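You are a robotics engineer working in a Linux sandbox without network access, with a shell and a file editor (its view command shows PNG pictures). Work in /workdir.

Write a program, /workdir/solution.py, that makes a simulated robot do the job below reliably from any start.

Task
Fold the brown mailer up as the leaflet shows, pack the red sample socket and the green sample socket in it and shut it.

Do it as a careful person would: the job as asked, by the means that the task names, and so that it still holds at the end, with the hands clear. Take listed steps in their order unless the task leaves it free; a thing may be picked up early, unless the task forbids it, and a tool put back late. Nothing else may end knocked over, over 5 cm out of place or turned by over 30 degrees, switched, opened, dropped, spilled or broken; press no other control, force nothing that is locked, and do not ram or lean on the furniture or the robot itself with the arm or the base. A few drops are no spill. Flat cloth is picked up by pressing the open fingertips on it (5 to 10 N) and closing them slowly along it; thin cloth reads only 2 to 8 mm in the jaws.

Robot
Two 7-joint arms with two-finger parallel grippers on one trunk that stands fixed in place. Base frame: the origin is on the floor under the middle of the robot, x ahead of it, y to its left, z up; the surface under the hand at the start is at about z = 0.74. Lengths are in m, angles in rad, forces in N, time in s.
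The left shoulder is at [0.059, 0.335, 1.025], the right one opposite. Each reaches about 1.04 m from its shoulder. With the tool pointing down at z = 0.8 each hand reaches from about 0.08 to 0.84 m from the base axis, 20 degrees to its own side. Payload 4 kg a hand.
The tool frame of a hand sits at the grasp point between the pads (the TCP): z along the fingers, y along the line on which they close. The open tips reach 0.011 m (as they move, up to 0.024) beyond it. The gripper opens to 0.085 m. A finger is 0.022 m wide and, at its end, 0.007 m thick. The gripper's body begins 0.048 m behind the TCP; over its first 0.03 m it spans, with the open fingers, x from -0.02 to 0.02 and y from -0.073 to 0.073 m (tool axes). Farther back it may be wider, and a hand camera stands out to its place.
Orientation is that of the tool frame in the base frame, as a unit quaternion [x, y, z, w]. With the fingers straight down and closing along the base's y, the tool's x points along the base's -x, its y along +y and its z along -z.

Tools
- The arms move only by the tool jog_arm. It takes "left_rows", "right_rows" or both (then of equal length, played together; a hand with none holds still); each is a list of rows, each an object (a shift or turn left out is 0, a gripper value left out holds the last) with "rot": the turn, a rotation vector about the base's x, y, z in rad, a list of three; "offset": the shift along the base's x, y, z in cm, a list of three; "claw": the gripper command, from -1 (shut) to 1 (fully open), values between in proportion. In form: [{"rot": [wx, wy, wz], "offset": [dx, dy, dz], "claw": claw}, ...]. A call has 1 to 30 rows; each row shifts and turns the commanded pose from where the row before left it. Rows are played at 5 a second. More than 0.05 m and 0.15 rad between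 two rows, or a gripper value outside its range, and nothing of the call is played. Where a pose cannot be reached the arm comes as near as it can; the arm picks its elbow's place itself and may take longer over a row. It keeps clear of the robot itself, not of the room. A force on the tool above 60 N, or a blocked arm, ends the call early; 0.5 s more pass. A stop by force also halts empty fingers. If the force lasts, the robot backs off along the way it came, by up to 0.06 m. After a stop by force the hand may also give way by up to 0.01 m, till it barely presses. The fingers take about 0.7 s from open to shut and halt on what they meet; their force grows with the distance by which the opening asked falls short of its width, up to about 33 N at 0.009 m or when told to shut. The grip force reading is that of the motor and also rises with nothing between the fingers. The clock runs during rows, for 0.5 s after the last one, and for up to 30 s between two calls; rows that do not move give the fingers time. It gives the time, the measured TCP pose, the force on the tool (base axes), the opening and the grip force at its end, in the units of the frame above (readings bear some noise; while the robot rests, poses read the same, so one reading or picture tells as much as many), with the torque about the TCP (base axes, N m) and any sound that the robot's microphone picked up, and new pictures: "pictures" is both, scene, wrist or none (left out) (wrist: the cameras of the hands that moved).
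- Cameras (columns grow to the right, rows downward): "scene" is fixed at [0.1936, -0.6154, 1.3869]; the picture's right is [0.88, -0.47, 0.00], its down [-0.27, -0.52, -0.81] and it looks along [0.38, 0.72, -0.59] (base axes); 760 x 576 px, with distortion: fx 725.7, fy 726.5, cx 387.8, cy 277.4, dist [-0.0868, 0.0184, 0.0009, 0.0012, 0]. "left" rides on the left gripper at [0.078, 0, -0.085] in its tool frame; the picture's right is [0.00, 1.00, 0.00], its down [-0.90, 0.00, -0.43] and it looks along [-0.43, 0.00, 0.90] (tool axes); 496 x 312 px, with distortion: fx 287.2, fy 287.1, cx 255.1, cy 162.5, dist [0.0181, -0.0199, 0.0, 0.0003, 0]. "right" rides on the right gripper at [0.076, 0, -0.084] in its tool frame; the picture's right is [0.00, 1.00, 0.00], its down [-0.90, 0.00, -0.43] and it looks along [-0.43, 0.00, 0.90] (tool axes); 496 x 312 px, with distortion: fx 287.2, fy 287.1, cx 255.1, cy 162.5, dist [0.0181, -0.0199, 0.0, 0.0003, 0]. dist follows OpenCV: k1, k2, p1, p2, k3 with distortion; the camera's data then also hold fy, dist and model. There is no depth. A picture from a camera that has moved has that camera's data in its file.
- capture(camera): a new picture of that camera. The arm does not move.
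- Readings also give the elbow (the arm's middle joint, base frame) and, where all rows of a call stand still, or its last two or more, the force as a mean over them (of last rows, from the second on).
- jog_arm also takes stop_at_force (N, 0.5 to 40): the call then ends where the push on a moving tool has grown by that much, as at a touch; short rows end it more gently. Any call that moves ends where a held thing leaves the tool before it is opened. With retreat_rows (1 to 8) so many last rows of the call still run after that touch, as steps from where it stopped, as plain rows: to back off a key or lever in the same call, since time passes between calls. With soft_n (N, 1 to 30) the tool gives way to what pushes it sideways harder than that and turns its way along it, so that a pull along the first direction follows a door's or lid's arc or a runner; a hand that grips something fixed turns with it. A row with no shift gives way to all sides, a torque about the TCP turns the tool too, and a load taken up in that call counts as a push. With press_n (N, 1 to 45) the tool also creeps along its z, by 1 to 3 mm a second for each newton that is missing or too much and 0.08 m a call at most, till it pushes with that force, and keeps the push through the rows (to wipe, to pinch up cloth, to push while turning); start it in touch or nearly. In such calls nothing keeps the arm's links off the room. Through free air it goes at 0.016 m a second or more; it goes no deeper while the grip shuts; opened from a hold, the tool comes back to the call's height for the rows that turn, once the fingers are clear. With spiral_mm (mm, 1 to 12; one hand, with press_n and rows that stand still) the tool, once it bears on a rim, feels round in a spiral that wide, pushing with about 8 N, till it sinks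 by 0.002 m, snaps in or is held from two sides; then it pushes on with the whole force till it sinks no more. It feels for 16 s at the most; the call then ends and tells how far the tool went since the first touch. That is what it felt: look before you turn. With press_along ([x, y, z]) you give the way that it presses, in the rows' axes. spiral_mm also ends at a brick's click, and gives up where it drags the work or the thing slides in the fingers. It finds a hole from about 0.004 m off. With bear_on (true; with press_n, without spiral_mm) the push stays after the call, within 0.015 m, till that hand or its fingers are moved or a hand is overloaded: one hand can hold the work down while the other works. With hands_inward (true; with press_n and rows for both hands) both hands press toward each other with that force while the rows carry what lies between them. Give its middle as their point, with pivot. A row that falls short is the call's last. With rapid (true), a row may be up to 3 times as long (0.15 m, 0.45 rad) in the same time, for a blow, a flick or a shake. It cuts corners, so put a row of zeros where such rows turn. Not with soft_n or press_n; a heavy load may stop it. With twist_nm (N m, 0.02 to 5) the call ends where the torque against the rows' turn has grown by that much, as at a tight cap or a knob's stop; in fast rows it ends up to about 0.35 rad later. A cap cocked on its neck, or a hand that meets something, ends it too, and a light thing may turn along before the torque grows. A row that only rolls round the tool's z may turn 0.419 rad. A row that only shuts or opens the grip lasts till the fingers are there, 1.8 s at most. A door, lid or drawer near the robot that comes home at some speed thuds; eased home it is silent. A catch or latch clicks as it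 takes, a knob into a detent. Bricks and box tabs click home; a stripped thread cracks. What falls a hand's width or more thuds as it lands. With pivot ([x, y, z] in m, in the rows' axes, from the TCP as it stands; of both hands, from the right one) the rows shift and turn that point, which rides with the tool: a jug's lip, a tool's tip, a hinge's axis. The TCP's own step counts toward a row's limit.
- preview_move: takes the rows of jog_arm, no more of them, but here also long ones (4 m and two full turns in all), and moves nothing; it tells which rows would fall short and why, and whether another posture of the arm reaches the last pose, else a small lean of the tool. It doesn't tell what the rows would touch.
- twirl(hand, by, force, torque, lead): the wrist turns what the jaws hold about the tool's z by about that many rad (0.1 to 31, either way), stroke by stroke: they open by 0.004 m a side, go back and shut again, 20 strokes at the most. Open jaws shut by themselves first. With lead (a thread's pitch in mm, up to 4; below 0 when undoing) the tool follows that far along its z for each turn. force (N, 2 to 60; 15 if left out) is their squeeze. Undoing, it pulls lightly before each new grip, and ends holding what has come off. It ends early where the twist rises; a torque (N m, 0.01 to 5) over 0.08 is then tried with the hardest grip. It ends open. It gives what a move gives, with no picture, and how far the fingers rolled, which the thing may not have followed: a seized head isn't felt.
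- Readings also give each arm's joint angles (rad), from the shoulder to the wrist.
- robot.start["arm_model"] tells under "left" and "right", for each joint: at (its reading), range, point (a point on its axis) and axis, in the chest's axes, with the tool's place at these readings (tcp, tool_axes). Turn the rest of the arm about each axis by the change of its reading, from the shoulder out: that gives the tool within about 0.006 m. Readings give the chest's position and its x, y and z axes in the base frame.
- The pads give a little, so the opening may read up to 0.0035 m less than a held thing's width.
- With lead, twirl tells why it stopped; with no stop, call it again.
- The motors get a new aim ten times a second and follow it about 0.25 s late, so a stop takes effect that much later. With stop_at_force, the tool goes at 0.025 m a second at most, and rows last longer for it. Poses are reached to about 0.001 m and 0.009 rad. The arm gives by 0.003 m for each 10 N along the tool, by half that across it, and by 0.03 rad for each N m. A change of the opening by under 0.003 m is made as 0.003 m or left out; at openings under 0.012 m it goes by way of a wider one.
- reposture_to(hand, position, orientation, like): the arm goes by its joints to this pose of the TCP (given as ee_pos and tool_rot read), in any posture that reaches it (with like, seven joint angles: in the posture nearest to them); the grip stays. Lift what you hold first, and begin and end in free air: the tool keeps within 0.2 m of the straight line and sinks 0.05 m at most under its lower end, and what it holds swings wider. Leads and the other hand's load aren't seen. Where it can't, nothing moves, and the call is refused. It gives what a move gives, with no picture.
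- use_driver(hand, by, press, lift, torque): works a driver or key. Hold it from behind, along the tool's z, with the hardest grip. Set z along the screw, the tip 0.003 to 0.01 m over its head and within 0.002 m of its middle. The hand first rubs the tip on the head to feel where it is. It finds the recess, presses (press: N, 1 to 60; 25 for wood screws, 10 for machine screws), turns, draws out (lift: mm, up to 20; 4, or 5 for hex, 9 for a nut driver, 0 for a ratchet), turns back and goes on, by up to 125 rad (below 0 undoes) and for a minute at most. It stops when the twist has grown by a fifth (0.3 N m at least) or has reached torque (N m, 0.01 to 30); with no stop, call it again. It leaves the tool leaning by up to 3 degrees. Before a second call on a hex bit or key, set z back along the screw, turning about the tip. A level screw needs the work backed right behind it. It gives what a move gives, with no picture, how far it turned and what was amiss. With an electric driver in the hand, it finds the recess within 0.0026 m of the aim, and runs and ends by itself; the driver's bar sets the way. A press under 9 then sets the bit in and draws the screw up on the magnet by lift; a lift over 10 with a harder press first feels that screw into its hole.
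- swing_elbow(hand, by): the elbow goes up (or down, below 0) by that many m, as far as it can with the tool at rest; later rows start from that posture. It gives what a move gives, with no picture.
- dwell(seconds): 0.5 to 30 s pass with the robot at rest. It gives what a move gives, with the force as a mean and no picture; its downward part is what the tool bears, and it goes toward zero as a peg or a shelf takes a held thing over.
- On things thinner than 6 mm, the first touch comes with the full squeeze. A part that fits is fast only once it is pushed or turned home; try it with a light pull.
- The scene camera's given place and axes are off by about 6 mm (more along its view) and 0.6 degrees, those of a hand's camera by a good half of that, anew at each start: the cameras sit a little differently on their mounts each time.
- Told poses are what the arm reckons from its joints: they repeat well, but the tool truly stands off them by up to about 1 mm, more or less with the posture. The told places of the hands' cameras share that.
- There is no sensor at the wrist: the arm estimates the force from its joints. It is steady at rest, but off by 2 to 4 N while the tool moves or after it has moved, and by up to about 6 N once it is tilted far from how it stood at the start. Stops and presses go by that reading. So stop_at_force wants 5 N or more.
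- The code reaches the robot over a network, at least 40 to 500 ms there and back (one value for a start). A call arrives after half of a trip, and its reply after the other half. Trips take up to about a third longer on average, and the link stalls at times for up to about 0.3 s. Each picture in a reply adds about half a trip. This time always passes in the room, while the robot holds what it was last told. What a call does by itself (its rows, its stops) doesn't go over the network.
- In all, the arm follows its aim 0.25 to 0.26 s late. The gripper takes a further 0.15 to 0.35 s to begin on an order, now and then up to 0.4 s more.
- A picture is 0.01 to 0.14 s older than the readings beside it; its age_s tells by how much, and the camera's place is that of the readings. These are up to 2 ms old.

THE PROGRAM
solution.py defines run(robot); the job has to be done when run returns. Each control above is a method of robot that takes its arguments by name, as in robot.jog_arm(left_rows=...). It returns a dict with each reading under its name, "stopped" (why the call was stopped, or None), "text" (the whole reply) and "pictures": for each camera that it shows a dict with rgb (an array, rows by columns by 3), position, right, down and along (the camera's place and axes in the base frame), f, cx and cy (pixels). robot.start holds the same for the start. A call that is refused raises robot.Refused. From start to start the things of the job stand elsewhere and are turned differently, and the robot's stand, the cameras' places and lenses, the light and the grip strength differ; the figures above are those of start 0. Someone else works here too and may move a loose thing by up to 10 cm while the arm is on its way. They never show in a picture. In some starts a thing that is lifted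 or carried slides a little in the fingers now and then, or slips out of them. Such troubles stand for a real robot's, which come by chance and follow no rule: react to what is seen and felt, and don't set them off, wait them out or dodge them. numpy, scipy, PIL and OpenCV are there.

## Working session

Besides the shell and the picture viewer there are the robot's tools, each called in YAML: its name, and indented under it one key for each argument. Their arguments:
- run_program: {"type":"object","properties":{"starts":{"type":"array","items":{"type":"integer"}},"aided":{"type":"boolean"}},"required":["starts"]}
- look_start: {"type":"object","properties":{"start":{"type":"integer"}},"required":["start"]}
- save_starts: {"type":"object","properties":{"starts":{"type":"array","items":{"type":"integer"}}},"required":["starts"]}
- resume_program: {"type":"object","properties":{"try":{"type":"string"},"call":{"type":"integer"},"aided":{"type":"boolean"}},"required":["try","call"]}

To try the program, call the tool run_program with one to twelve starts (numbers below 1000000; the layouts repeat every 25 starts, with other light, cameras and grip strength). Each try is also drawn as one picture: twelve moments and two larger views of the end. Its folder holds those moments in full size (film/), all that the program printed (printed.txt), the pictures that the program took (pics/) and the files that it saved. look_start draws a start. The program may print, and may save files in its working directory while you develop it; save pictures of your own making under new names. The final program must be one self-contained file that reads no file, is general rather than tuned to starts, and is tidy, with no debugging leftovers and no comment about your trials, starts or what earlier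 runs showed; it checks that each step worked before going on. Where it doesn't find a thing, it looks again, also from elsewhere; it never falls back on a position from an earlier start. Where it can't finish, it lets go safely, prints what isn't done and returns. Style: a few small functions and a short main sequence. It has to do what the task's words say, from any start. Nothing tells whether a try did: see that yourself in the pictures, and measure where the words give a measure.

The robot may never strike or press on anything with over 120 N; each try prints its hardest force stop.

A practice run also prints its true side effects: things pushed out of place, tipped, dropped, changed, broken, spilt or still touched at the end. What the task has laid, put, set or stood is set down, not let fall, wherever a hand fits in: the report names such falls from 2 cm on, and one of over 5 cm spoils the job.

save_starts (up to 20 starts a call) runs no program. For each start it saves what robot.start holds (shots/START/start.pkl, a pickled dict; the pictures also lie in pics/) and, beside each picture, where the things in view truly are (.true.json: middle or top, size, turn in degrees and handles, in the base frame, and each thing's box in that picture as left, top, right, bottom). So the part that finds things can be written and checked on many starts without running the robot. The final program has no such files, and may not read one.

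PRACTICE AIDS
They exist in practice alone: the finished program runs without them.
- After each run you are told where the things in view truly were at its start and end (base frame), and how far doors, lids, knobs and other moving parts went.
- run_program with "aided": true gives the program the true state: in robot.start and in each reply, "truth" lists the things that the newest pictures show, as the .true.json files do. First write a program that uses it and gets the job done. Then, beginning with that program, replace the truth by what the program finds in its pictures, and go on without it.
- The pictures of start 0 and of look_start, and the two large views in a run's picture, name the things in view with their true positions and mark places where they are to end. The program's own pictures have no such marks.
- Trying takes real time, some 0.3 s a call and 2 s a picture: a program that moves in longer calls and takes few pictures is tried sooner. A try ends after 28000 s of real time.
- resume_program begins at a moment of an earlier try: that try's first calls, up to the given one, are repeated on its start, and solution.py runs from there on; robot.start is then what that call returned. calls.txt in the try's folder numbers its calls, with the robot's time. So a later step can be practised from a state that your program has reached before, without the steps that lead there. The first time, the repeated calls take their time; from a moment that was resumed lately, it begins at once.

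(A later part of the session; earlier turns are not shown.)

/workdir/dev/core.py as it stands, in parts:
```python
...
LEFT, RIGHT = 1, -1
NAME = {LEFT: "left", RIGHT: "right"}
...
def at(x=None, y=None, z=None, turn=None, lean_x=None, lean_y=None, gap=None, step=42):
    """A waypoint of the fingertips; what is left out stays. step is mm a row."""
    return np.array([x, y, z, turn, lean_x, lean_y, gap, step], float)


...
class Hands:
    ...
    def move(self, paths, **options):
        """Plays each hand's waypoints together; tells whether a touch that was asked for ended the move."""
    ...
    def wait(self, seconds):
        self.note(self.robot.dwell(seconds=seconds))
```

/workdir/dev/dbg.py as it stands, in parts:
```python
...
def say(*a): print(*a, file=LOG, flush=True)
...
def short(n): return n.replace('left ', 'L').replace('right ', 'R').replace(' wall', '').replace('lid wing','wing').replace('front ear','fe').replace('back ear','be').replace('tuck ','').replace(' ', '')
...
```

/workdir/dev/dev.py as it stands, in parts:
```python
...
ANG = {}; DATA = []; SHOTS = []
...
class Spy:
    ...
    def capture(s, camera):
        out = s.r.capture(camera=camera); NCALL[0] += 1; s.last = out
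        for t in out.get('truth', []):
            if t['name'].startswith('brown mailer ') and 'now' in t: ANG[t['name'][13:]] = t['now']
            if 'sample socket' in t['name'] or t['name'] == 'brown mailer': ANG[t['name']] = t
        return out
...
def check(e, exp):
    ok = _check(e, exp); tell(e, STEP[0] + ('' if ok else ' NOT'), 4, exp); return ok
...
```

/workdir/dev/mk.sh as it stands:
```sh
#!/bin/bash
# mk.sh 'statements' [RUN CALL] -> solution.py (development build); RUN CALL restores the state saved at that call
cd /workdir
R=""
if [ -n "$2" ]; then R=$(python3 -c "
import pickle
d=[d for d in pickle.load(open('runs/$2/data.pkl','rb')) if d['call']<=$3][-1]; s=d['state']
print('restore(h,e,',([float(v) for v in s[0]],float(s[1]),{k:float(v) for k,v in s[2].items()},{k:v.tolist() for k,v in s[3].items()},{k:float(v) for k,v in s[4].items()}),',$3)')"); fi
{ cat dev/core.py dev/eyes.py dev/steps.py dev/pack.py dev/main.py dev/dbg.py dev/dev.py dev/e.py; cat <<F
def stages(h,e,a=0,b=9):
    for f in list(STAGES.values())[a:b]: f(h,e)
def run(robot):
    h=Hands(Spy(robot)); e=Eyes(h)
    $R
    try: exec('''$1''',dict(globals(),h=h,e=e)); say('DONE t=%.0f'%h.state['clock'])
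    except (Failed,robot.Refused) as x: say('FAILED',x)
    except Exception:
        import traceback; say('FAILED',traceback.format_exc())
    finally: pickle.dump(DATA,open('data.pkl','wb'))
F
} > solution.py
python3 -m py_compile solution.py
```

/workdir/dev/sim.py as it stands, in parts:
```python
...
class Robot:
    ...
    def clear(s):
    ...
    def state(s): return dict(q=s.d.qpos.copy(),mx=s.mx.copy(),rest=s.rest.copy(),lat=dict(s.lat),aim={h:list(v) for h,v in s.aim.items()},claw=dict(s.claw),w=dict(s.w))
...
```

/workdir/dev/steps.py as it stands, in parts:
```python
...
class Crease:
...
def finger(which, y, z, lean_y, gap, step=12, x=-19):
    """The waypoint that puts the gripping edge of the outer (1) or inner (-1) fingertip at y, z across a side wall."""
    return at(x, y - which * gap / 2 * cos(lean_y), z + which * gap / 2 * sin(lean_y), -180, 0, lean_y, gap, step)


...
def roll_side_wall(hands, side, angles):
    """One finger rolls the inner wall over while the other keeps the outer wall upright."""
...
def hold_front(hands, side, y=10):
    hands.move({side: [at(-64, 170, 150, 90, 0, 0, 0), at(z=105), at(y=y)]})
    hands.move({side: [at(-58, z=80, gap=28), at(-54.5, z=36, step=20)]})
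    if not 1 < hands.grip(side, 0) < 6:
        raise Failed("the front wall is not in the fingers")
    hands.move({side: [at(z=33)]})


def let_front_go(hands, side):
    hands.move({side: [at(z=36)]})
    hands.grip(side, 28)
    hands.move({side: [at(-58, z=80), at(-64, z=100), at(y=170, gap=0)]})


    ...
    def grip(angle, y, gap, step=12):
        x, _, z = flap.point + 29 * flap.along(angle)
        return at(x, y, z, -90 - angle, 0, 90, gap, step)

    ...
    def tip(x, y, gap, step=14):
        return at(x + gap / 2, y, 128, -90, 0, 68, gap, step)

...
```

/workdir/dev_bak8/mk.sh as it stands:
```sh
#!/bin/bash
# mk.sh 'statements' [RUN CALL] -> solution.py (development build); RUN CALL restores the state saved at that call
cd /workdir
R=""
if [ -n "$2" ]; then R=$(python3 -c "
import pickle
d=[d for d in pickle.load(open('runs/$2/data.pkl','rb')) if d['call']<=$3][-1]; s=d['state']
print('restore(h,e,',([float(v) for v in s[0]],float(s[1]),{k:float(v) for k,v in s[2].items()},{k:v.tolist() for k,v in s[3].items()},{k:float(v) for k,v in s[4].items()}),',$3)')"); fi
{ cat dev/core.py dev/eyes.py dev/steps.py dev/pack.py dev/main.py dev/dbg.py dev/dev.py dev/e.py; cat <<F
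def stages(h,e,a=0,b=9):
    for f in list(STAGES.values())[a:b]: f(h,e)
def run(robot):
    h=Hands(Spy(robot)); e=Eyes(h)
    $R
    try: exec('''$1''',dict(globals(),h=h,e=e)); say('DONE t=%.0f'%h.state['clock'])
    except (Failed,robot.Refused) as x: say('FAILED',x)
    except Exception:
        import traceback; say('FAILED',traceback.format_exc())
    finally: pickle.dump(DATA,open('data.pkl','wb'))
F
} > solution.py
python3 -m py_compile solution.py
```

```bash
cd /workdir; sed -n 98,135p runs/037_start8/log.txt | cut -c1-260; echo; ls runs | grep -E "^02[5-8]"; for r in 027 028; do cut -c1-240 runs/${r}_start0/log.txt | tail -50; done
```

```text
#123  t=359 l(-9,160,231) F(-1,-0,1) j78,114 r(-12,158,231) F(-1,-1,1) j70,-37 M(0,0,1|0,0) 
#126  t=365 l(-8,159,231) F(-1,0,1) j69,-39 r(-11,158,230) F(-1,-1,1) j77,116 M(0,0,1|0,0) 
LOOK raiseleft [513.  11. 740.] 1.0 Lbe=87 Lfe=82 Linner=9 lid=4 Rbe=84 Rfe=84 Rinner=10
UNSEEN left outer wall
#130  t=377 r(-4,38,4) F(-8,3,27) j35,-107 M(0,0,1|0,0) 
#132 side_wal t=386 l(-9,119,92) F(-1,2,1) j38,141 M(1,-0,1|0,0) Lfe=87 Linner=19 Louter=83 Lwalltop=7 
#133 side_wal t=389 l(-10,72,60) F(-2,0,2) j35,130 M(1,-0,1|0,0) Lbe=100 Lfe=100 Linner=33 Louter=92 Lwalltop=54 
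#134 wait t=392 M(1,-0,1|0,0) 
#135 first_si t=394 l(-9,76,68) F(-2,2,2) j32,137 M(1,-0,1|0,0) Lbe=89 Lfe=89 Linner=25 Louter=89 Lwalltop=47 
#136 e_walls t=397 r(1,90,70) F(-0,-2,9) j48,-115 M(1,-0,1|0,0) 
#137 e_walls t=399 r(1,90,66) F(-1,0,9) j48,-115 M(1,-0,1|0,0) 
#138 _side_wa t=402 l(-8,80,18) F(0,1,2) j54,113 M(1,-0,1|0,0) front=89 Linner=60 Lwalltop=96 
#139 _side_wa t=405 l(-9,91,20) F(2,-1,-1) j54,114 o9.2 M(1,1,2|0,0) Linner=110 Lwalltop=70 
#140 _side_wa t=408 l(-3,89,91) F(-1,0,1) j63,119 M(1,1,2|0,0) Linner=103 Lwalltop=76 
#141 _side_wa t=410 l(-2,88,71) F(-4,2,19) j60,118 M(1,1,1|0,0) Linner=92 Lwalltop=88 heard: click, click
#142 wait t=412 M(1,1,1|0,0) 
#143 _side_wa t=413 l(-2,90,121) F(-1,1,-0) j66,121 M(1,1,1|0,0) lid=-1 
#144 first_si t=415 r(-1,90,121) F(1,-0,1) j56,-115 M(-1,-4,6|1,5) lid=1 Router=36 
#145  t=418 l(-10,160,231) F(-1,0,-0) j75,118 r(-11,158,232) F(0,-2,0) j70,-38 M(-2,-5,1|1,0) 
#148  t=424 l(-4,165,231) F(-1,1,1) j68,-36 r(-11,153,230) F(-0,-0,1) j77,116 M(0,0,1|0,0) 
LOOK lockL [511.   6. 740.] 2.0 Lfe=90 Linner=91 Louter=90 Lwalltop=88 Rbe=84 Rfe=84 Rinner=10
#152 second_s t=434 l(-4,90,22) F(-1,1,-0) j54,114 o9.7 M(0,0,2|0,0) back=88 
#153 side_wal t=438 r(-11,117,92) F(1,1,3) j38,146 M(-1,0,2|0,0) Rbe=89 Rfe=89 Rinner=19 Router=84 Rwalltop=6 
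#154 side_wal t=442 r(-11,70,60) F(-1,-2,2) j35,135 M(-1,-1,2|0,0) Rinner=31 Router=90 Rwalltop=59 
#155 wait t=444 M(-1,-1,2|0,0) 
#156 _side_wa t=447 r(-11,79,18) F(-1,1,3) j53,118 M(-1,0,2|0,0) Rinner=59 Rwalltop=98 
#157 _side_wa t=449 r(-11,90,22) F(1,-1,2) j53,118 o9.2 M(-1,0,2|0,0) Rinner=108 Rwalltop=72 
#158 _side_wa t=452 r(-4,87,91) F(-2,-1,-1) j62,122 M(-1,0,2|0,0) Rinner=100 Rwalltop=79 
#159 _side_wa t=454 r(-4,86,71) F(-6,0,18) j59,121 M(-1,0,2|0,0) Rinner=89 Rwalltop=92 heard: click, click
#160 wait t=457 M(-1,0,2|0,0) 
#161 _side_wa t=458 r(-4,87,122) F(-1,-1,-0) j65,124 M(-1,0,2|0,0) 
#162 second_s t=461 l(-4,90,121) F(-2,1,-0) j66,119 M(-1,0,2|0,0) 
#163  t=463 l(-9,160,231) F(-1,1,0) j74,117 r(-11,159,231) F(-2,-2,-1) j74,122 M(-1,0,1|0,0) 
#166  t=469 l(-8,160,231) F(1,0,2) j68,-37 r(-10,159,231) F(-1,-1,1) j69,-32 M(0,0,1|0,0) 
LOOK lockR [510.   6. 740.] 2.0 Lfe=90 Linner=92 Louter=90 Lwalltop=87 Rfe=90 Rinner=88 Router=90 Rwalltop=91
#169  t=473 l(169,214,132) F(-0,1,1) j86,26 M(0,0,1|0,0) 
#171  t=474 l(168,214,131) F(-1,1,0) j86,26 M(0,0,1|0,0) 
#173  t=476 l(168,214,32) F(-1,2,1) j74,23 M(0,0,1|0,0) 

025_start0
026_start0
027_start0
028_start0
#32 _side_wa t=224 l(-4,137,119) F(0,1,1) j35,126 M(1,-0,1|1,0) Louter=41 
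#33 _side_wa t=226 l(-4,106,139) F(0,1,1) j33,122 M(1,-0,1|1,0) Linner=15 Louter=60 Lwalltop=7 
#34 _side_wa t=228 l(-4,71,150) F(0,1,-0) j30,118 M(1,-0,1|1,0) Louter=77 
#35 wait t=230 M(1,-0,1|1,0) 
#36 _side_wa t=233 l(-4,199,164) F(1,1,1) j50,133 M(1,-0,1|1,0) Linner=9 Lwalltop=1 
#38 side_wal t=236 l(-11,119,90) F(1,1,2) j30,122 M(1,-0,1|1,0) Lbe=88 Lfe=88 Linner=12 Louter=86 Lwalltop=5 
#39 side_wal t=239 l(-11,72,58) F(-0,-0,3) j21,105 M(1,-0,1|1,0) Lbe=101 Lfe=100 Linner=28 Louter=92 Lwalltop=62 
#40 wait t=241 M(1,1,1|1,0) 
#41 side_wal t=242 l(-11,75,68) F(0,0,2) j18,112 M(1,1,1|1,0) Lbe=90 Lfe=89 Linner=19 Louter=89 Lwalltop=53 
#42 e_walls t=245 r(1,91,99) F(1,-0,1) j43,-128 M(1,-0,1|1,0) 
#43 e_walls t=246 r(4,91,69) F(1,1,12) j38,-128 o87.6 M(1,-0,1|1,0) front=83 
#44 e_walls t=248 r(3,90,66) F(1,-1,11) j38,-129 M(1,-0,1|1,0) front=92 Rbe=88 Rfe=88 
#47 _side_wa t=249 l(-10,71,58) F(-1,-1,2) j21,104 M(1,-0,1|1,0) Linner=24 Lwalltop=67 
#48 _side_wa t=251 l(-11,77,50) F(1,-0,3) j22,105 M(1,-0,1|1,0) Linner=28 Lwalltop=84 
#49 _side_wa t=252 l(-11,80,41) F(1,-1,2) j28,100 M(1,-0,1|1,0) Linner=41 Lwalltop=94 
#50 _side_wa t=253 l(-11,83,28) F(-1,0,3) j34,96 M(1,-0,1|1,0) Linner=58 Lwalltop=98 
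#51 _side_wa t=254 l(-10,84,24) F(-2,-2,14) j39,94 o23.9 M(1,1,1|1,0) Linner=64 
#52 _side_wa t=255 l(-10,84,23) F(-4,-4,18) j43,93 o23.9 M(1,1,1|1,0) 
#53 _side_wa t=256 l(-10,84,23) F(-2,-9,18) j44,93 o23.9 M(1,1,1|1,0) 
#54 wait t=257 M(1,1,1|1,0) Linner=67 Lwalltop=96 
#55 _side_wa t=258 l(-29,88,21) F(6,0,14) j56,105 o18.1 M(-9,2,1|5,0) Linner=96 Lwalltop=75 Rbe=79 Router=36 
#56 _side_wa t=259 l(-30,88,14) F(3,0,13) j55,105 o16.8 M(-9,2,1|5,0) Linner=101 Lwalltop=72 
#58  t=262 l(-31,89,6) F(3,-1,5) j55,105 M(-8,2,1|5,0) front=89 Linner=108 Lwalltop=69 
#58 _side_wa t=262 l(-31,89,6) F(3,-1,5) j55,105 M(-8,2,1|5,0) 
#59 _side_wa t=262 l(-31,89,5) F(2,1,12) j55,105 M(-8,2,1|5,0) 
#60 _side_wa t=264 l(-31,91,5) F(2,1,10) j55,105 o11.1 M(-9,2,1|5,0) Linner=110 
#61 wait t=265 M(-9,2,1|4,0) 
#62 _side_wa t=270 l(-6,208,150) F(0,-1,-2) j61,121 M(-9,2,1|4,0) back=82 Lwalltop=74 
#65 le> t=279 r(-5,210,158) F(0,-1,-1) j58,124 M(-4,0,1|7,0) Linner=105 Rfe=85 
#67 wall t=282 l(-6,89,23) F(1,-0,-0) j45,86 o9.7 M(-0,-1,2|0,0) 
#68 side_wal t=286 r(-10,119,89) F(1,2,0) j27,149 M(-1,-1,2|0,0) Rbe=88 Rfe=88 Rinner=22 Router=82 Rwalltop=8 
#69 side_wal t=288 r(-9,72,57) F(1,-0,2) j21,137 M(-1,-2,1|0,0) Rinner=39 Router=90 Rwalltop=56 
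#70 wait t=291 M(-1,-2,2|0,0) 
#71 side_wal t=292 r(-10,76,67) F(-1,-0,2) j19,144 M(-1,-1,2|0,0) Rinner=29 Router=88 Rwalltop=47 
#72 _side_wa t=293 r(-10,72,57) F(1,-1,2) j21,136 M(-1,-2,2|0,0) Rbe=90 Rinner=35 Router=90 Rwalltop=58 
#73 _side_wa t=295 r(-10,78,49) F(1,-1,2) j21,136 M(-1,-2,2|0,0) front=87 Rinner=38 Router=86 Rwalltop=76 
#74 _side_wa t=296 r(-9,81,40) F(-1,1,2) j24,130 M(-0,-1,2|0,0) Rinner=54 Rwalltop=85 
#75 _side_wa t=298 r(-10,83,28) F(0,-1,1) j29,123 M(-0,-2,2|0,0) Rinner=71 Router=89 
#76 _side_wa t=299 r(-9,85,19) F(-2,-1,5) j33,119 M(-0,-1,2|0,0) Rinner=83 
#77 _side_wa t=300 r(-9,88,17) F(-1,0,9) j36,118 o16.0 M(-0,-1,1|0,0) Rinner=100 Rwalltop=73 
#78 _side_wa t=301 r(-9,91,17) F(0,-2,7) j38,117 o9.2 M(-0,-1,2|0,0) Rinner=109 Rwalltop=71 
#79 wait t=303 M(-0,-1,2|0,0) 
#80 _side_wa t=305 r(-33,89,15) F(2,-1,-0) j52,127 M(-1,-1,2|0,0) 
#81 _side_wa t=306 r(-33,89,7) F(2,-2,0) j51,127 M(-1,-2,2|0,0) 
#82 _side_wa t=306 r(-32,89,5) F(1,-0,8) j50,126 M(-1,-1,1|0,0) 
#83 _side_wa t=307 r(-32,89,5) F(1,1,15) j50,126 M(-1,-1,1|0,0) 
#84 _side_wa t=308 r(-31,91,5) F(-0,-1,15) j51,126 o9.7 M(-1,-1,2|0,0) 
#85 wait t=310 M(-1,-1,2|0,0) 
#86 _side_wa t=314 r(-5,210,148) F(0,-1,1) j55,141 M(-1,-2,2|0,0) Rinner=102 Rwalltop=78 
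#87 le> t=316 l(-6,209,151) F(1,-2,-0) j57,114 M(-1,-1,1|0,0) 
[  -5.1  209.3  150.7 -180.3    0.1    0.1   30. ] [  -3.9  209.1  147.9 -180.     0.1    0.2   30.4]
#2  t=319 l(1,89,79) F(-1,-1,-0) j52,93 M(0,0,1|0,0) back=82 front=87 Lbe=90 Lfe=90 Linner=104 Louter=90 Lwalltop=75 Rwalltop=78 
#3  t=320 l(0,90,74) F(-0,-1,0) j52,92 M(0,0,1|0,0) 
    [('Lwalltop', 75.3), ('Linner', 103.9), ('Louter', 89.7)]
#4  t=320 l(1,89,72) F(-1,-0,5) j51,92 M(0,0,1|0,0) Linner=100 Lwalltop=79 
    [('Lwalltop', 79.3), ('Linner', 100.0), ('Louter', 89.7)]
#5  t=321 l(1,89,72) F(-2,1,9) j51,92 M(0,0,1|0,0) heard: click, click
    [('Lwalltop', 80.6), ('Linner', 98.7), ('Louter', 89.9)]
#6  t=322 l(1,89,72) F(-2,2,22) j51,92 M(0,0,1|0,0) Linner=97 Lwalltop=83 
    [('Lwalltop', 82.7), ('Linner', 96.7), ('Louter', 90.2)]
#7 wait t=324 M(0,0,1|0,0) Linner=94 Lwalltop=86 
#8  t=326 l(0,90,110) F(-1,-0,0) j56,96 M(0,0,1|0,0) back=87 
    [('Lwalltop', 86.3), ('Linner', 93.1), ('Louter', 89.6)]
#9 le> t=328 l(-4,211,150) F(-1,-0,0) j57,114 M(0,0,1|0,0) Rbe=90 Rfe=90 Rinner=102 Router=90 
#11  t=329 r(0,87,80) F(1,-0,0) j49,121 M(0,0,1|0,0) 
#12  t=330 r(0,88,74) F(1,-1,1) j48,120 M(0,0,1|0,0) 
    [('Rwalltop', 77.8), ('Rinner', 101.5), ('Router', 89.7)]
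#13  t=331 r(1,88,72) F(1,-0,4) j48,120 M(0,0,1|0,0) 
    [('Rwalltop', 79.1), ('Rinner', 100.2), ('Router', 89.7)]
#14  t=332 r(1,88,72) F(1,-1,9) j48,120 M(0,0,1|0,0) front=89 lid=2 Rinner=98 Rwalltop=81 heard: click, click
    [('Rwalltop', 80.8), ('Rinner', 98.5), ('Router', 89.7)]
#15  t=332 r(1,87,72) F(-2,1,19) j47,120 M(0,0,1|0,0) 
    [('Rwalltop', 82.3), ('Rinner', 98.1), ('Router', 90.3)]
#16 wait t=335 M(0,0,1|0,0) 
#17  t=336 r(0,88,110) F(2,-1,-0) j53,123 M(1,-0,2|0,0) 
    [('Rwalltop', 81.8), ('Rinner', 97.5), ('Router', 89.6)]
#18 le> t=338 r(-5,210,150) F(1,-1,-0) j55,141 M(1,-0,1|0,0) 
```

```bash
cd /workdir; cat dev/sim.py; cat /tmp/kw.txt; cat dev/loc.py
```

```text
"""Local replica: floating compliant grippers + creased mailer. Emulates the robot API (no pictures)."""
import numpy as np, mujoco, cv2
from scipy.spatial.transform import Rotation as Rot
Z=0.740
class Refused(Exception): pass
def prism(name,pts,t=1.5):
    return f'<mesh name="{name}" vertex="'+' '.join(f'{x/1e3} {y/1e3} {z/1e3}' for x,y in pts for z in(-t,t))+'"/>'
def rect(x0,x1,y0,y1): return [(x0,y0),(x1,y0),(x1,y1),(x0,y1)]
P={}  # name: parent, hinge point, axis, outline, hinge length
P['front wall']=('base',(-54,0),(0,1,0),rect(-123,-54,-90,90),180)
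P['back wall']=('base',(54,0),(0,-1,0),rect(54,123,-90,90),180)
P['lid']=('back wall',(123,0),(0,-1,0),rect(123,228,-82,82),164)
P['tuck flap']=('lid',(228,0),(0,-1,0),[(228,-77.5),(270,-77.5),(284,-71.6),(290,-57.5),(290,57.5),(284,71.6),(270,77.5),(228,77.5)],155)
for n,s in(('left',1),('right',-1)):
    for e,k in(('front',-1),('back',1)):
        P[f'{n} {e} ear']=(e+' wall',(k*90,s*90),(s,0,0),[(k*x,s*y) for x,y in[(57.5,90),(120.5,90),(119,114),(105,139.5),(57.5,139.5)]],63)
    P[n+' lid wing']=('lid',(175,s*82),(s,0,0),[(x,s*y) for x,y in[(126,82),(127,91),(137,114),(152,132),(170,142),(200,142),(221,83)]],95)
    P[n+' outer wall']=('base',(0,s*93.3),(s,0,0),rect(-55,55,s*93.3,s*162.3),108)
    P[n+' wall top']=(n+' outer wall',(0,s*162.3),(s,0,0),rect(-51,51,s*162.3,s*169.1),102)
    P[n+' inner wall']=(n+' wall top',(0,s*169.1),(s,0,0),rect(-49,49,s*169.1,s*236.5),98)
def hand(h,col):
    g=lambda n,t,size,pos,extra='':f'<geom name="{h}.{n}" class="hand" type="{t}" size="{size}" pos="{pos}" {extra}/>'
    x=f'<body name="{h}" gravcomp="1"><freejoint name="{h}"/><inertial pos="0 0 0" mass="1.5" diaginertia=".01 .01 .01"/><site name="{h}"/>'
    x+='<body gravcomp="1">'+g('palm','box','.0195 .035 .03','0 0 -.078')+g('cyl','cylinder','.0375 .03','0 0 -.125')+g('wrist','cylinder','.046 .1','0 0 -.25',f'rgba="{col}"')
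    x+=g('box','box','.011 .015 .0185','-.044 0 -.1015')+g('cam','box','.018 .018 .0165','.08 0 -.1015')+g('camarm','box','.02 .012 .006','.05 0 -.112')+g('kcam','box','.0225 .046 .011','.0575 0 -.149',f'rgba="{col}"')+'</body>'
    for k,q in(('a','1 0 0 0'),('b','0 0 0 1')):
        J=lambda n:f'<joint name="{h}{k}{n}" axis="1 0 0" armature=".002" damping=".02"/>'
        x+=f'<body quat="{q}"><body pos="0 .0132 -.0775" gravcomp="1">{J(0)}'+g(k+'link','box','.0195 .005 .031','0 .0185 .022','euler="-40 0 0"')
        x+=f'<body pos="0 .037 .044" gravcomp="1">{J(1)}'+g(k+'pad','box','.011 .0033 .01875','0 -.0044 .02577','friction="0.9" priority="1" rgba=".1 .1 .1 1"')+g(k+'plate','box','.011 .0032 .018','0 .002 .0205')+g(k+'knuckle','box','.014 .0135 .0075','0 .008 -.003')+'</body></body>'
        x+=f'<body pos="0 .0306 -.0835" gravcomp="1">{J(2)}'+g(k+'driver','box','.0195 .02 .006','0 .016 -.002')+f'<body pos="0 .0315 -.0036" gravcomp="1">{J(3)}'+g(k+'coupler','box','.0195 .006 .026','0 .003 .022','euler="-7 0 0"')+'</body></body></body>'
    x+=f'</body><body name="{h}T" mocap="true"><site name="{h}T"/></body>'
    eq=''.join(f'<joint joint1="{h}{k}{n}" joint2="{h}a0" polycoef="0 {c} 0 0 0" solref=".003 1" solimp=".99 .999 .001"/>' for k,n,c in[('a',1,-1),('a',2,1),('a',3,0),('b',0,1),('b',1,-1),('b',2,1),('b',3,0)])
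    act=''.join(f'<position site="{h}" refsite="{h}T" gear="{" ".join("1" if j==i else "0" for j in range(6))}" kp="{kp}"/>' for i,kp in enumerate((1700,1700,3000,33,33,33)))
    act+=f'<position joint="{h}a0" kp="40" forcerange="-3.6 3.6"/>'
    return x,eq,act
def q_of(w): return np.arctan2(37,44)-np.arcsin(np.clip((w*500+7.7-13.2)/57.49,-1,1))
def w_of(q): return (13.2+57.49*np.sin(np.arctan2(37,44)-q)-7.7)/500
class Robot:
    Refused=Refused
    def __init__(s,c=(0.39,0.028),yaw=0,socks=((137,225,20),(221,-252,-55)),mu=0.5,msock=0.12,stiff=1.0,angles=None):
        s.stiff=stiff
        mesh=prism('base',rect(-54,54,-93.3,93.3))
        def body(n,o):
            nonlocal mesh
            x=''
            for k,(par,p,ax,out,L) in P.items():
                if par!=n: continue
                mesh+=prism(k,[(a-p[0],b-p[1]) for a,b in out])
                x+=f'<body name="{k}" pos="{(p[0]-o[0])/1e3} {(p[1]-o[1])/1e3} 0"><joint name="{k}" axis="{ax[0]} {ax[1]} 0" range="-100 178" stiffness="1" damping=".004" armature="2e-5"/><geom name="{k}" class="card" mesh="{k}"/>{body(k,p)}</body>'
            return x
        b=body('base',(0,0)); hs=[hand('left','.9 .9 1 1'),hand('right','1 .9 .9 1')]
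        Rm=Rot.from_euler('z',yaw,degrees=True); sk=''
        for n,(x,y,a),col in zip(('red','green'),socks,('1 0 0 1','0 .6 0 1')):
            p=Rm.apply([x/1e3,y/1e3,0])+[c[0],c[1],Z+.0282+(0.003 if abs(x)<50 and abs(y)<80 else 0)]
            sk+=f'<body name="{n}" pos="{p[0]} {p[1]} {p[2]}" euler="0 0 {a+yaw}"><freejoint/><geom name="{n}" type="box" size=".025 .025 .028" rgba="{col}" mass="{msock}"/><geom name="{n}g" type="box" size=".007 .008 .008" pos=".032 0 -.01" mass=".001"/></body>'
        p=Rm.apply([0,0,0])+[c[0],c[1],Z+.0015]
        xml=f'''<mujoco><option timestep="0.001" integrator="implicitfast" cone="elliptic" impratio="10"/>
<default><geom friction="{mu}" solref=".004 1" solimp=".99 .998 .001"/><default class="card"><geom type="mesh" density="170" rgba=".75 .58 .38 1"/></default>
<default class="hand"><geom contype="2" conaffinity="1" mass=".02" rgba=".3 .3 .3 1"/></default></default><asset>{mesh}</asset>
<worldbody><geom name="table" type="plane" size="2 2 .1" pos="0 0 {Z}" rgba=".8 .8 .72 1"/>
<body name="base" pos="{p[0]} {p[1]} {p[2]}" euler="0 0 {yaw}"><freejoint/><geom name="base" class="card" mesh="base"/>{b}</body>{sk}{hs[0][0]}{hs[1][0]}</worldbody>
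<contact>{"".join(f'<exclude body1="{n} outer wall" body2="{n} inner wall"/>' for n in("left","right"))}
{"".join(f'<exclude body1="{n} {a}" body2="{b}"/>' for n in("left","right") for a,b in(("outer wall","front wall"),("outer wall","back wall"),("inner wall","base"),("lid wing","back wall")))}</contact>
<equality>{hs[0][1]}{hs[1][1]}</equality><actuator>{hs[0][2]}{hs[1][2]}</actuator></mujoco>'''
        s.m=m=mujoco.MjModel.from_xml_string(xml); s.d=d=mujoco.MjData(m)
        s.hq=np.array([m.joint(k).qposadr[0] for k in P]); s.hj=np.array([m.joint(k).id for k in P]); s.L=np.array([v[4] for k,v in P.items()])/180*stiff
        s.mx=np.full(len(P),13.0); s.rest=np.zeros(len(P)); s.lat={}
        s.cmd={}; s.claw={}; s.bear={}; s.ix={'left':0,'right':1}
        for h,y in(('left',.24),('right',-.2)):
            s.cmd[h]=[np.array([.45,y,1.05]),Rot.from_quat([0,1,0,0])]; s.claw[h]=.085
            a=m.joint(h).qposadr[0]; d.qpos[a:a+7]=[.45,y,1.05,0,0,1,0]; v=m.joint(h).dofadr[0]; m.dof_damping[v:v+3]=90; m.dof_damping[v+3:v+6]=1
        s.aim={h:list(s.cmd[h]) for h in s.cmd}; s.w={h:.085 for h in s.cmd}
        for k,(a,mx) in (angles or {}).items():
            i=list(P).index(k); d.qpos[s.hq[i]]=np.radians(a); s.mx[i]=max(mx,13); s.rest[i]=.59*mx
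        s.names=[m.geom(i).name for i in range(m.ngeom)]
        s.hg={h:[i for i,n in enumerate(s.names) if n.startswith(h+'.')] for h in s.cmd}
        s.other=[i for i,n in enumerate(s.names) if '.' not in n]
        s.near={}; s.hit={}; s.sound=''; s.film=[]; s.n=0
        for _ in range(20): s.tick()
        s.start=s.reply(None)
    def creases(s,dt):
        a=np.degrees(s.d.qpos[s.hq]); s.mx=np.maximum(s.mx,a)
        r0=.565*(s.mx-13); M=np.interp(s.mx,[13,25,90,140],[.33,.33,.24,.23])*s.L; rng=s.mx-r0
        s.rest=np.maximum(s.rest,a-rng)
        s.rest+=np.where(a>18,np.maximum(.59*a-s.rest,0)*dt/2.,0)*np.clip((a-13)/40,0,1)
        s.rest=np.minimum(s.rest,a+rng*1.0)
        s.m.jnt_stiffness[s.hj]=M/np.radians(rng); s.m.qpos_spring[s.hq]=np.radians(s.rest)
        K=list(P)
        for n in('left','right'):
            i=[K.index(n+k) for k in(' outer wall',' wall top',' inner wall')]
            if n not in s.lat:
                b=s.d.body('base'); w=s.d.body(n+' inner wall'); sg=1 if n=='left' else -1
                t=b.xmat.reshape(3,3).T@(w.xpos+w.xmat.reshape(3,3)@[0,sg*.0674,0]-b.xpos)
                if .0852<sg*t[1]<.092 and t[2]<.0035 and a[i].sum()>200: s.lat[n]=1; s.sound+=' heard: click, click'
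            if n in s.lat:
                s.m.jnt_stiffness[s.hj[i]]=8; s.m.qpos_spring[s.hq[i]]=np.pi/2
    def tick(s):
        for h,i in s.ix.items():
            s.d.mocap_pos[i]=s.aim[h][0]; s.d.mocap_quat[i]=s.aim[h][1].as_quat()[[3,0,1,2]]
            s.w[h]+=np.clip(s.claw[h]-s.w[h],-.0012,.0012); s.d.ctrl[7*i+6]=q_of(s.w[h])+(.03 if s.w[h]<1e-4 else 0) if s.w[h]>1e-4 else q_of(0)
        s.creases(.01); mujoco.mj_step(s.m,s.d,10); s.n+=1
        if s.n%10==0: s.clear()
    def clear(s):
        m,d=s.m,s.d; f=np.zeros(6)
        for i,c in enumerate(d.contact):
            a,b=s.names[c.geom1],s.names[c.geom2]
            if '.' in b: a,b=b,a
            if '.' in a:
                mujoco.mj_contactForce(m,d,i,f); k=(a,b); s.hit[k]=max(s.hit.get(k,0),f[0])
        X=d.geom_xpos; rb=m.geom_rbound
        for A,B,lim in((s.hg['left']+s.hg['right'],s.other,.008),(s.hg['left'],s.hg['right'],.03)):
            D=np.linalg.norm(X[A][:,None]-X[B][None],axis=2)-rb[A][:,None]-rb[B][None]
            if B is s.other: D[:,0]=X[A][:,2]-Z-rb[A]
            for i,j in zip(*np.nonzero(D<lim)):
                a,b=s.names[A[i]],s.names[B[j]]
                if B is s.other and a.endswith(('pad','plate')): continue
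                x=mujoco.mj_geomDistance(m,d,A[i],B[j],lim,None)
                if x<lim:
                    if x==0: continue
                    k=(a,b) if B is s.other else('left','right')
                    if B is not s.other and x<s.near.get(k,1): s.pair=a[5:]+'/'+b[6:]
                    s.near[k]=min(s.near.get(k,1),x)
    def pose(s,h):
        b=s.d.body(h); return b.xpos.copy(),Rot.from_quat(b.xquat[[1,2,3,0]])
    def force(s,h):
        v=s.m.joint(h).dofadr[0]; return -(s.d.qfrc_actuator[v:v+3]-90*s.d.qvel[v:v+3])
    def angle(s,k): return float(np.degrees(s.d.joint(k).qpos[0]))
    def truth(s):
        out=[]
        for k,n,off in(('base','brown mailer',-90),('red','red sample socket',-90),('green','green sample socket',-90)):
            p,R=s.pose(k); M=R.as_matrix()
            out.append(dict(name=n,centre=list(p),yaw=np.degrees(np.arctan2(M[1,0],M[0,0]))+off,tilt=round(np.degrees(np.arccos(np.clip(M[2,2],-1,1))))))
        return out+[dict(name='brown mailer '+k,now=s.angle(k)) for k in P]
    def reply(s,stopped):
        r=dict(stopped=stopped,text=(stopped or '')+s.sound,clock=round(s.d.time,1),truth=s.truth(),pictures={}); s.sound=''
        for h in s.cmd:
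            p,R=s.pose(h); r[h+'_ee_pos']=list(p); r[h+'_tool_rot']=list(R.as_quat()); r[h+'_ft_force']=list(s.force(h)); r[h+'_opening']=w_of(s.d.joint(h+'a0').qpos[0])
            r[h+'_joint angles']=[0,0,0,0,0,0,2.7]
            r[h+'_gripper_force']=abs(s.d.actuator_force[7*s.ix[h]+6])*9
        return r
    def dwell(s,seconds):
        for _ in range(int(seconds*100)): s.tick()
        return s.reply(None)
    def capture(s,camera): return dict(truth=s.truth(),pictures={})
    def jog_arm(s,left_rows=None,right_rows=None,pictures=None,stop_at_force=None,press_n=None,bear_on=False,press_along=None,**kw):
        rows={h:r for h,r in(('left',left_rows),('right',right_rows)) if r}; n=len(next(iter(rows.values()))); assert n<=30 and not kw
        f0={h:s.force(h) for h in rows}; stop=None
        for i in range(n):
            T=20; seg={}
            for h,r in rows.items():
                o=np.array(r[i].get('offset',[0,0,0]))/100; w=np.array(r[i].get('rot',[0,0,0.]))
                if np.linalg.norm(o)>.05 or np.linalg.norm(w)>.15: raise Refused(f'row {o} {w}')
                if 'claw' in r[i]:
                    c=(r[i]['claw']+1)/2*.085
                    if not o.any() and not w.any(): T=max(T,int(abs(c-s.claw[h])/.0012)+25)
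                    s.claw[h]=c
                if stop_at_force: T=max(T,int(np.linalg.norm(o)/.00025))
                seg[h]=(o,w)
            for t in range(T):
                for h,(o,w) in seg.items():
                    s.aim[h]=[s.aim[h][0]+o/T,Rot.from_rotvec(w/T)*s.aim[h][1] if w.any() else s.aim[h][1]]
                    if press_n:
                        u=np.array(press_along,float) if press_along else s.aim[h][1].apply([0,0,1]); s.aim[h][0]=s.aim[h][0]+u*np.clip((press_n+s.force(h)@u)*2e-5,-3e-4,3e-4)
                s.tick()
                for h,(o,w) in seg.items():
                    F=s.force(h)
                    if np.linalg.norm(F)>60: stop='force 60 N'
                    if stop_at_force and o.any() and -(F-f0[h])@o/np.linalg.norm(o)>stop_at_force: stop='touch'
                if stop: break
            if stop:
                for h in rows: s.aim[h]=list(s.pose(h))
                break
        for _ in range(55): s.tick()
        return s.reply(stop)
    def contacts(s):
        sh=lambda n:n.replace('left','L').replace('right','R').replace(' wall','').replace(' ','')
        t=' '.join(f'{sh(a)}>{sh(b)}:{f:.0f}N' for (a,b),f in s.hit.items() if f>.3 and not a.endswith('pad'))
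        near={}
        for (a,b),x in s.near.items():
            if s.hit.get((a,b),0)<=.3:
                k=(a.replace('.a','.').replace('.b','.') if not a.endswith('box') else a,b); near[k]=min(near.get(k,1),x)
        t+=' '+' '.join(f'{sh(a)}~{sh(b)}:{x*1e3:.0f}' for (a,b),x in near.items())
        if ('left','right') in s.near: t+=' '+s.pair
        s.hit={}; s.near={}
        return t.strip()
    def draw(s,az=200,el=30,dist=.75,look=(0.03,0,.07),W=400,H=320,f=700):
        c=s.pose('base')[0]+look; a,e=np.radians([az,el]); u=-np.array([np.cos(a)*np.cos(e),np.sin(a)*np.cos(e),np.sin(e)])
        r=np.cross(u,[0,0,1]); r/=np.linalg.norm(r); dn=np.cross(u,r)
        X,Y=np.meshgrid((np.arange(W)-W/2)/f,(np.arange(H)-H/2)/f); V=u+X[...,None]*r+Y[...,None]*dn; V/=np.linalg.norm(V,axis=2,keepdims=True)
        g=np.zeros(W*H,np.int32); D=np.zeros(W*H); N=np.zeros(W*H*3)
        mujoco.mj_multiRay(s.m,s.d,c-u*dist,V.ravel(),None,True,-1,g,D,N,W*H,10)
        sh=.55+.45*np.abs(N.reshape(-1,3)@np.array([.45,.25,.85])); im=(s.m.geom_rgba[g,:3]*sh[:,None]*255).reshape(H,W,3); g=g.reshape(H,W)
        im[1:][g[1:]!=g[:-1]]*=.5; im[:,1:][g[:,1:]!=g[:,:-1]]*=.5
        return np.clip(im[...,::-1],0,255).astype(np.uint8).copy()
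    def state(s): return dict(q=s.d.qpos.copy(),mx=s.mx.copy(),rest=s.rest.copy(),lat=dict(s.lat),aim={h:list(v) for h,v in s.aim.items()},claw=dict(s.claw),w=dict(s.w))
    def restore(s,t):
        s.d.qpos[:]=t['q']; s.mx=t['mx'].copy(); s.rest=t['rest'].copy(); s.lat=dict(t['lat']); s.aim={h:list(v) for h,v in t['aim'].items()}; s.claw=dict(t['claw']); s.w=dict(t['w'])
        for _ in range(5): s.tick()
        s.start=s.reply(None)
def sheet(ims,cols=4,f='v/a.png'):
    ims=list(ims)
    while len(ims)%cols: ims.append(ims[0]*0)
    cv2.imwrite(f,np.vstack([np.hstack(ims[i:i+cols]) for i in range(0,len(ims),cols)]))
dict(angles={'front wall':(86,146),'back wall':(85,144),'lid':(9,15),**{f'{s} {e} ear':(-11,-19) for s in('left','right') for e in('front','back')}})
"""loc.py 'python statements' [from_state] [to_state] : runs steps in the replica"""
import sys,os; sys.path.insert(0,'/workdir/dev'); os.chdir('/workdir')
import sim
for f in('core','steps','dbg','e'): exec(open(f'dev/{f}.py').read())
LOG=sys.stdout
kw=eval(os.environ.get('KW','{}')); r=sim.Robot(**kw); h=Hands(r)
if len(sys.argv)>2 and sys.argv[2]!='-':
    st,hd=pickle.load(open(f'/tmp/st_{sys.argv[2]}.pkl','rb')); r.restore(st); h=Hands(r); h.heading=hd
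    for s in NAME: h.aim[s]=(r.aim[NAME[s]][0]*1000,r.aim[NAME[s]][1]); h.gap[s]=r.claw[NAME[s]]*1000; h.goal[s]=h.aim[s]
    for t in r.truth():
        if 'now' in t: LAST[t['name']]=t['now']
else: h.heading={1:-180,-1:180}
def locate(h): true_frame(h)
def snap(h,*c): pass
def up(h):
    h.move({s:[at(y=max(h.tip(s)[1],150),z=max(h.tip(s)[2],130)),at(-10,150,250,-165,0,20,OPEN)] for s in NAME}); true_frame(h)
def A(): return {(n,s):r.angle(NAME[s]+" "+k) for s in NAME for n,k in (("outer","outer wall"),("top","wall top"),("inner","inner wall"))}
locate(h)
try: exec(sys.argv[1])
finally:
    if len(sys.argv)>3: pickle.dump((r.state(),h.heading),open(f'/tmp/st_{sys.argv[3]}.pkl','wb'))
    if FILM: sim.sheet(eval('FILM'+os.environ.get('SEL','[-12:]')))
```

```bash
cd /workdir
cat > dev/e.py <<'E'
def snap(h, *cams):
    if 'sim' in globals(): return
    for c in cams: h.robot.capture(camera=c)
    say('   ', ' '.join(f'{short(k)}={v:.0f}' for k, v in sorted(ANG.items()) if not isinstance(v, dict) and abs(v) > 3)); ANG.clear()
def slow(h, side, path, *cams):
    for w in path:
        h.move({side: [w]}); snap(h, *cams)
def exp(h, e, side=LEFT, gap=7):
    hands = h
    hold_front(hands, -side, 52)
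    roll_side_wall(hands, side, e.angles)
    hands.move({side: [finger(1, *row, 8) for row in ((97, 44, 30, 58), (97, 40, 28, 44), (97, 35, 19, 37), (97, 24, 7, 34), (97, 17, 0, 33))]})
    hands.move({side: [finger(1, *row, 8) for row in ((96, 18, 0, 26), (96, 20, 0, 19), (95, 21, 0, 13), (90 + gap / 2, 21, 0, gap))] + [at(), at()]})
    snap(h)
    for z in (17, 14, 11, 8, 5, 2):
        hands.move({side: [at(z=z, step=3)]}); say('   grip', h.state[NAME[side] + '_gripper_force'], [(short(t['name'][13:]), t['now']) for t in h.state['truth'] if 'now' in t and ('left' in t['name'] or 'left' not in t['name'] and 'right' not in t['name'])])
        if h.heard.count('click') > 1: break
    hands.wait(1)
    hands.move({side: [at(z=h.tip(side)[2] - 1, step=6)]})
    hands.grip(side, 28)
    hands.move({side: [at(z=45, step=10), at(z=100)]})
    let_front_go(hands, -side)
    e.check({})
E
dev/mk.sh 'exp(h,e)' 042_start148 159
```

```text
(no output)
```

resume_program:
  try: "042_start148"
  call: 159
  aided: true

```text
start 148: the program ran to its end; ended at 444 s after 4 calls; force stops 0; side effects: sample box front is still touched; picture: runs/043_start148/film.png
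truly, at the start (base frame, m): brown mailer middle [0.493, -0.079, 0.741], turned -75.0 degrees; red sample socket middle [0.642, 0.229, 0.768], turned 16.0 degrees; brown mailer inside top [0.497, -0.078, 0.743], turned -75.0 degrees; green sample socket middle [0.714, -0.227, 0.768], turned -117.0 degrees; brown mailer right outer wall middle [0.528, -0.202, 0.741], turned to -0.0 degrees (shut 90.0, open 0.0); brown mailer right wall top middle [0.538, -0.239, 0.741], turned to 0.0 degrees (shut 90.0, open 0.0); brown mailer right front ear middle [0.44, -0.212, 0.741], turned to -0.0 degrees (shut 90.0, open 0.0); brown mailer right inner wall middle [0.548, -0.275, 0.741], turned to 0.0 degrees (shut 90.0, open 0.0); caged glass middle [0.563, -0.395, 0.794], turned 0.0 degrees; brown mailer right back ear middle [0.608, -0.165, 0.741], turned to 0.0 degrees (shut 90.0, open 0.0); socket lid middle [0.717, -0.229, 0.794], turned to -0.0 degrees (shut 0.0, open 115.0); brown mailer front wall middle [0.408, -0.102, 0.741], turned to 0.0 degrees (shut 90.0, open 0.0); thumb nut middle [0.413, -0.375, 0.747], turned -90.0 degrees; brown mailer back wall middle [0.579, -0.055, 0.741], turned to -0.0 degrees (shut 90.0, open 0.0); thumb nut middle [0.413, -0.435, 0.747], turned -90.0 degrees; brown mailer right lid wing middle [0.691, -0.136, 0.741], turned to 0.0 degrees (shut 90.0, open 0.0)
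truly, at the end (base frame, m): brown mailer middle [0.523, -0.075, 0.75], turned -87.0 degrees; red sample socket middle [0.642, 0.229, 0.768], turned 16.0 degrees; brown mailer inside top [0.526, -0.074, 0.752], turned -87.0 degrees; green sample socket middle [0.714, -0.227, 0.768], turned -117.0 degrees; brown mailer right front ear middle [0.471, -0.17, 0.782], turned to 83.9 degrees (shut 90.0, open 0.0); brown mailer front wall middle [0.447, -0.079, 0.767], turned to 58.4 degrees (shut 90.0, open 0.0); brown mailer right outer wall middle [0.526, -0.195, 0.771], turned to 38.5 degrees (shut 90.0, open 0.0); brown mailer right back ear middle [0.557, -0.165, 0.792], turned to 85.9 degrees (shut 90.0, open 0.0); brown mailer right wall top middle [0.524, -0.225, 0.795], turned to 1.2 degrees (shut 90.0, open 0.0); brown mailer back wall middle [0.576, -0.072, 0.793], turned to 80.9 degrees (shut 90.0, open 0.0); brown mailer right inner wall middle [0.521, -0.25, 0.822], turned to 8.2 degrees (shut 90.0, open 0.0); brown mailer left lid wing middle [0.564, 0.035, 0.88], turned to 0.6 degrees (shut 90.0, open 0.0); brown mailer lid middle [0.57, -0.072, 0.88], turned to 5.7 degrees (shut 90.0, open 0.0); brown mailer right lid wing middle [0.576, -0.179, 0.88], turned to 0.6 degrees (shut 90.0, open 0.0); brown mailer tuck flap middle [0.562, -0.073, 0.963], turned to 0.8 degrees (shut 90.0, open 0.0); brown mailer left back ear middle [0.547, 0.018, 0.792], turned to 86.1 degrees (shut 90.0, open 0.0)
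truly, parts that move: brown mailer right outer wall turns from 90 (shut) to 0 (open) degrees: -0 at the start, -0 to 76.6 on the way, 38.5 at the end; brown mailer right wall top turns from 90 (shut) to 0 (open) degrees: 0 at the start, -0.7 to 14.5 on the way, 1.2 at the end; brown mailer right front ear turns from 90 (shut) to 0 (open) degrees: -0 at the start, -23.7 to 144.7 on the way, 83.9 at the end; brown mailer right inner wall turns from 90 (shut) to 0 (open) degrees: 0 at the start, -0.1 to 23.7 on the way, 8.2 at the end; brown mailer right back ear turns from 90 (shut) to 0 (open) degrees: 0 at the start, -26.3 to 147.2 on the way, 85.9 at the end; socket lid turns from 0 (shut) to 115 (open) degrees: -0 at the start, -0 to -0 on the way, -0 at the end; brown mailer front wall turns from 90 (shut) to 0 (open) degrees: 0 at the start, 0 to 145.2 on the way, 58.4 at the end; brown mailer back wall turns from 90 (shut) to 0 (open) degrees: -0 at the start, -0 to 147.4 on the way, 80.9 at the end
```

```bash
cd /workdir; cat runs/043_start148/log.txt | cut -c1-250; cat runs/043_start148/printed.txt | head; tail -8 runs/043_start148/calls.txt | cut -c1-250; sed -n 156,164p runs/042_start148/calls.txt | cut -c1-200; head -c 2500 runs/042_start148/log.txt | head -5; grep -n -B3 -A6 "LOOK #159" runs/042_start148/log.txt | cut -c1-200
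```

```text
#161 front t=441 r(-63,52,105) F(0,1,0) j-11,47,-121 M(-2,1,1|-0,0) back=82 front=82 Lfe=86 lid=6 Rbe=86 Rfe=84 Rinner=8 Router=39 
#162 front t=442 r(-54,51,37) F(1,2,2) j-10,37,-122 M(18,1,21|-0,21) front=61 
#163 grip0 t=444 r(-55,52,36) F(2,1,1) j-10,37,-123 M(21,1,10|-0,9) front=58 
FAILED the front wall is not in the fingers
156 424.6 s capture
157 430.6 s jog_arm
158 430.7 s capture
159 431.0 s capture
160 437.7 s jog_arm
161 440.8 s jog_arm
162 442.4 s jog_arm
163 443.7 s jog_arm
156 424.6 s capture
157 430.6 s jog_arm
158 430.7 s capture
159 431.0 s capture
160 438.0 s jog_arm
161 441.1 s jog_arm
162 442.8 s jog_arm
163 444.2 s jog_arm
164 445.1 s jog_arm
#1  t=1 l(-68,549,341) F(-0,-1,0) j14,82,-140 M(93,-79,1|15,0) 
NOTE reposture [-27, 6, 14, 99, -1, 75, -139] [-25, 33, -65, 83, 30, 83, 140]
#3  t=19 l(-10,150,250) F(-0,0,0) j-49,59,160 r(-11,150,250) F(2,0,-0) j-73,55,122 M(83,-129,1|15,0) 
#6  t=25 l(-11,150,251) F(-1,-1,0) j-19,61,-6 r(-9,150,250) F(-0,1,1) j-29,55,-26 M(83,-129,1|15,0) 
#9  t=30 l(-10,149,250) F(-0,0,1) j-20,51,-47 r(-10,150,250) F(-2,3,-1) j-25,75,1 M(-2,1,1|-1,0) 
139-#153 _side_wa t=420 r(-30,40,120) F(1,2,0) j-15,45,-106 M(-1,1,1|-0,0) 
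140-#154  t=424 l(-10,150,250) F(-1,-0,0) j-87,69,98 r(-9,150,250) F(1,-0,1) j-41,66,-15 M(-1,1,1|-0,0) 
141-#157  t=431 l(-10,149,249) F(1,1,1) j-42,57,-42 r(-10,150,250) F(0,2,-2) j-88,76,125 M(-1,1,1|-0,0) 
142:LOOK #159 raise L (502,-77,3) e(2,-1,0.2) Louter=39/? [82,82,6]
143-  truth Lbe=86 Lfe=86 Linner=9 lid=6 Rbe=86 Rfe=84 Rinner=8
144-  joints [-9, 27, -42, 91, 1, 57, -42] [-43, 51, -88, 90, 36, 76, 125]
145-#161 front t=441 r(-64,52,105) F(0,2,-0) j-11,47,-121 M(-2,1,1|-0,0) 
146-#162 front t=443 r(-54,52,36) F(2,2,2) j-9,37,-122 M(-2,1,1|-0,0) 
147-#163 grip0 t=444 r(-54,52,36) F(2,2,2) j-9,37,-122 o2.9 M(-1,1,2|-0,0) back=81 front=90 
148-#164 front t=445 r(-54,52,35) F(2,1,4) j-9,37,-122 o2.9 M(0,1,2|-0,0) 
```

```bash
cd /workdir; python3 - <<'E'
import re
s=open('dev/steps.py').read()
s=s.replace('''    hands.move({side: [at(-64, 170, 150, 90, 0, 0, 0), at(z=105), at(y=y)]})
    hands.move({side: [at(-58, z=80, gap=28), at(-54.5, z=36, step=20)]})
''','''    hands.move({side: [at(-66, 170, 150, 90, 0, 0, 40), at(z=105), at(y=y), at(z=66, step=20), at(-54.5, z=36, step=14)]})
''')
open('dev/steps.py','w').write(s)
E
dev/mk.sh 'exp(h,e)' 042_start148 159
```

```text
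(no output)
```

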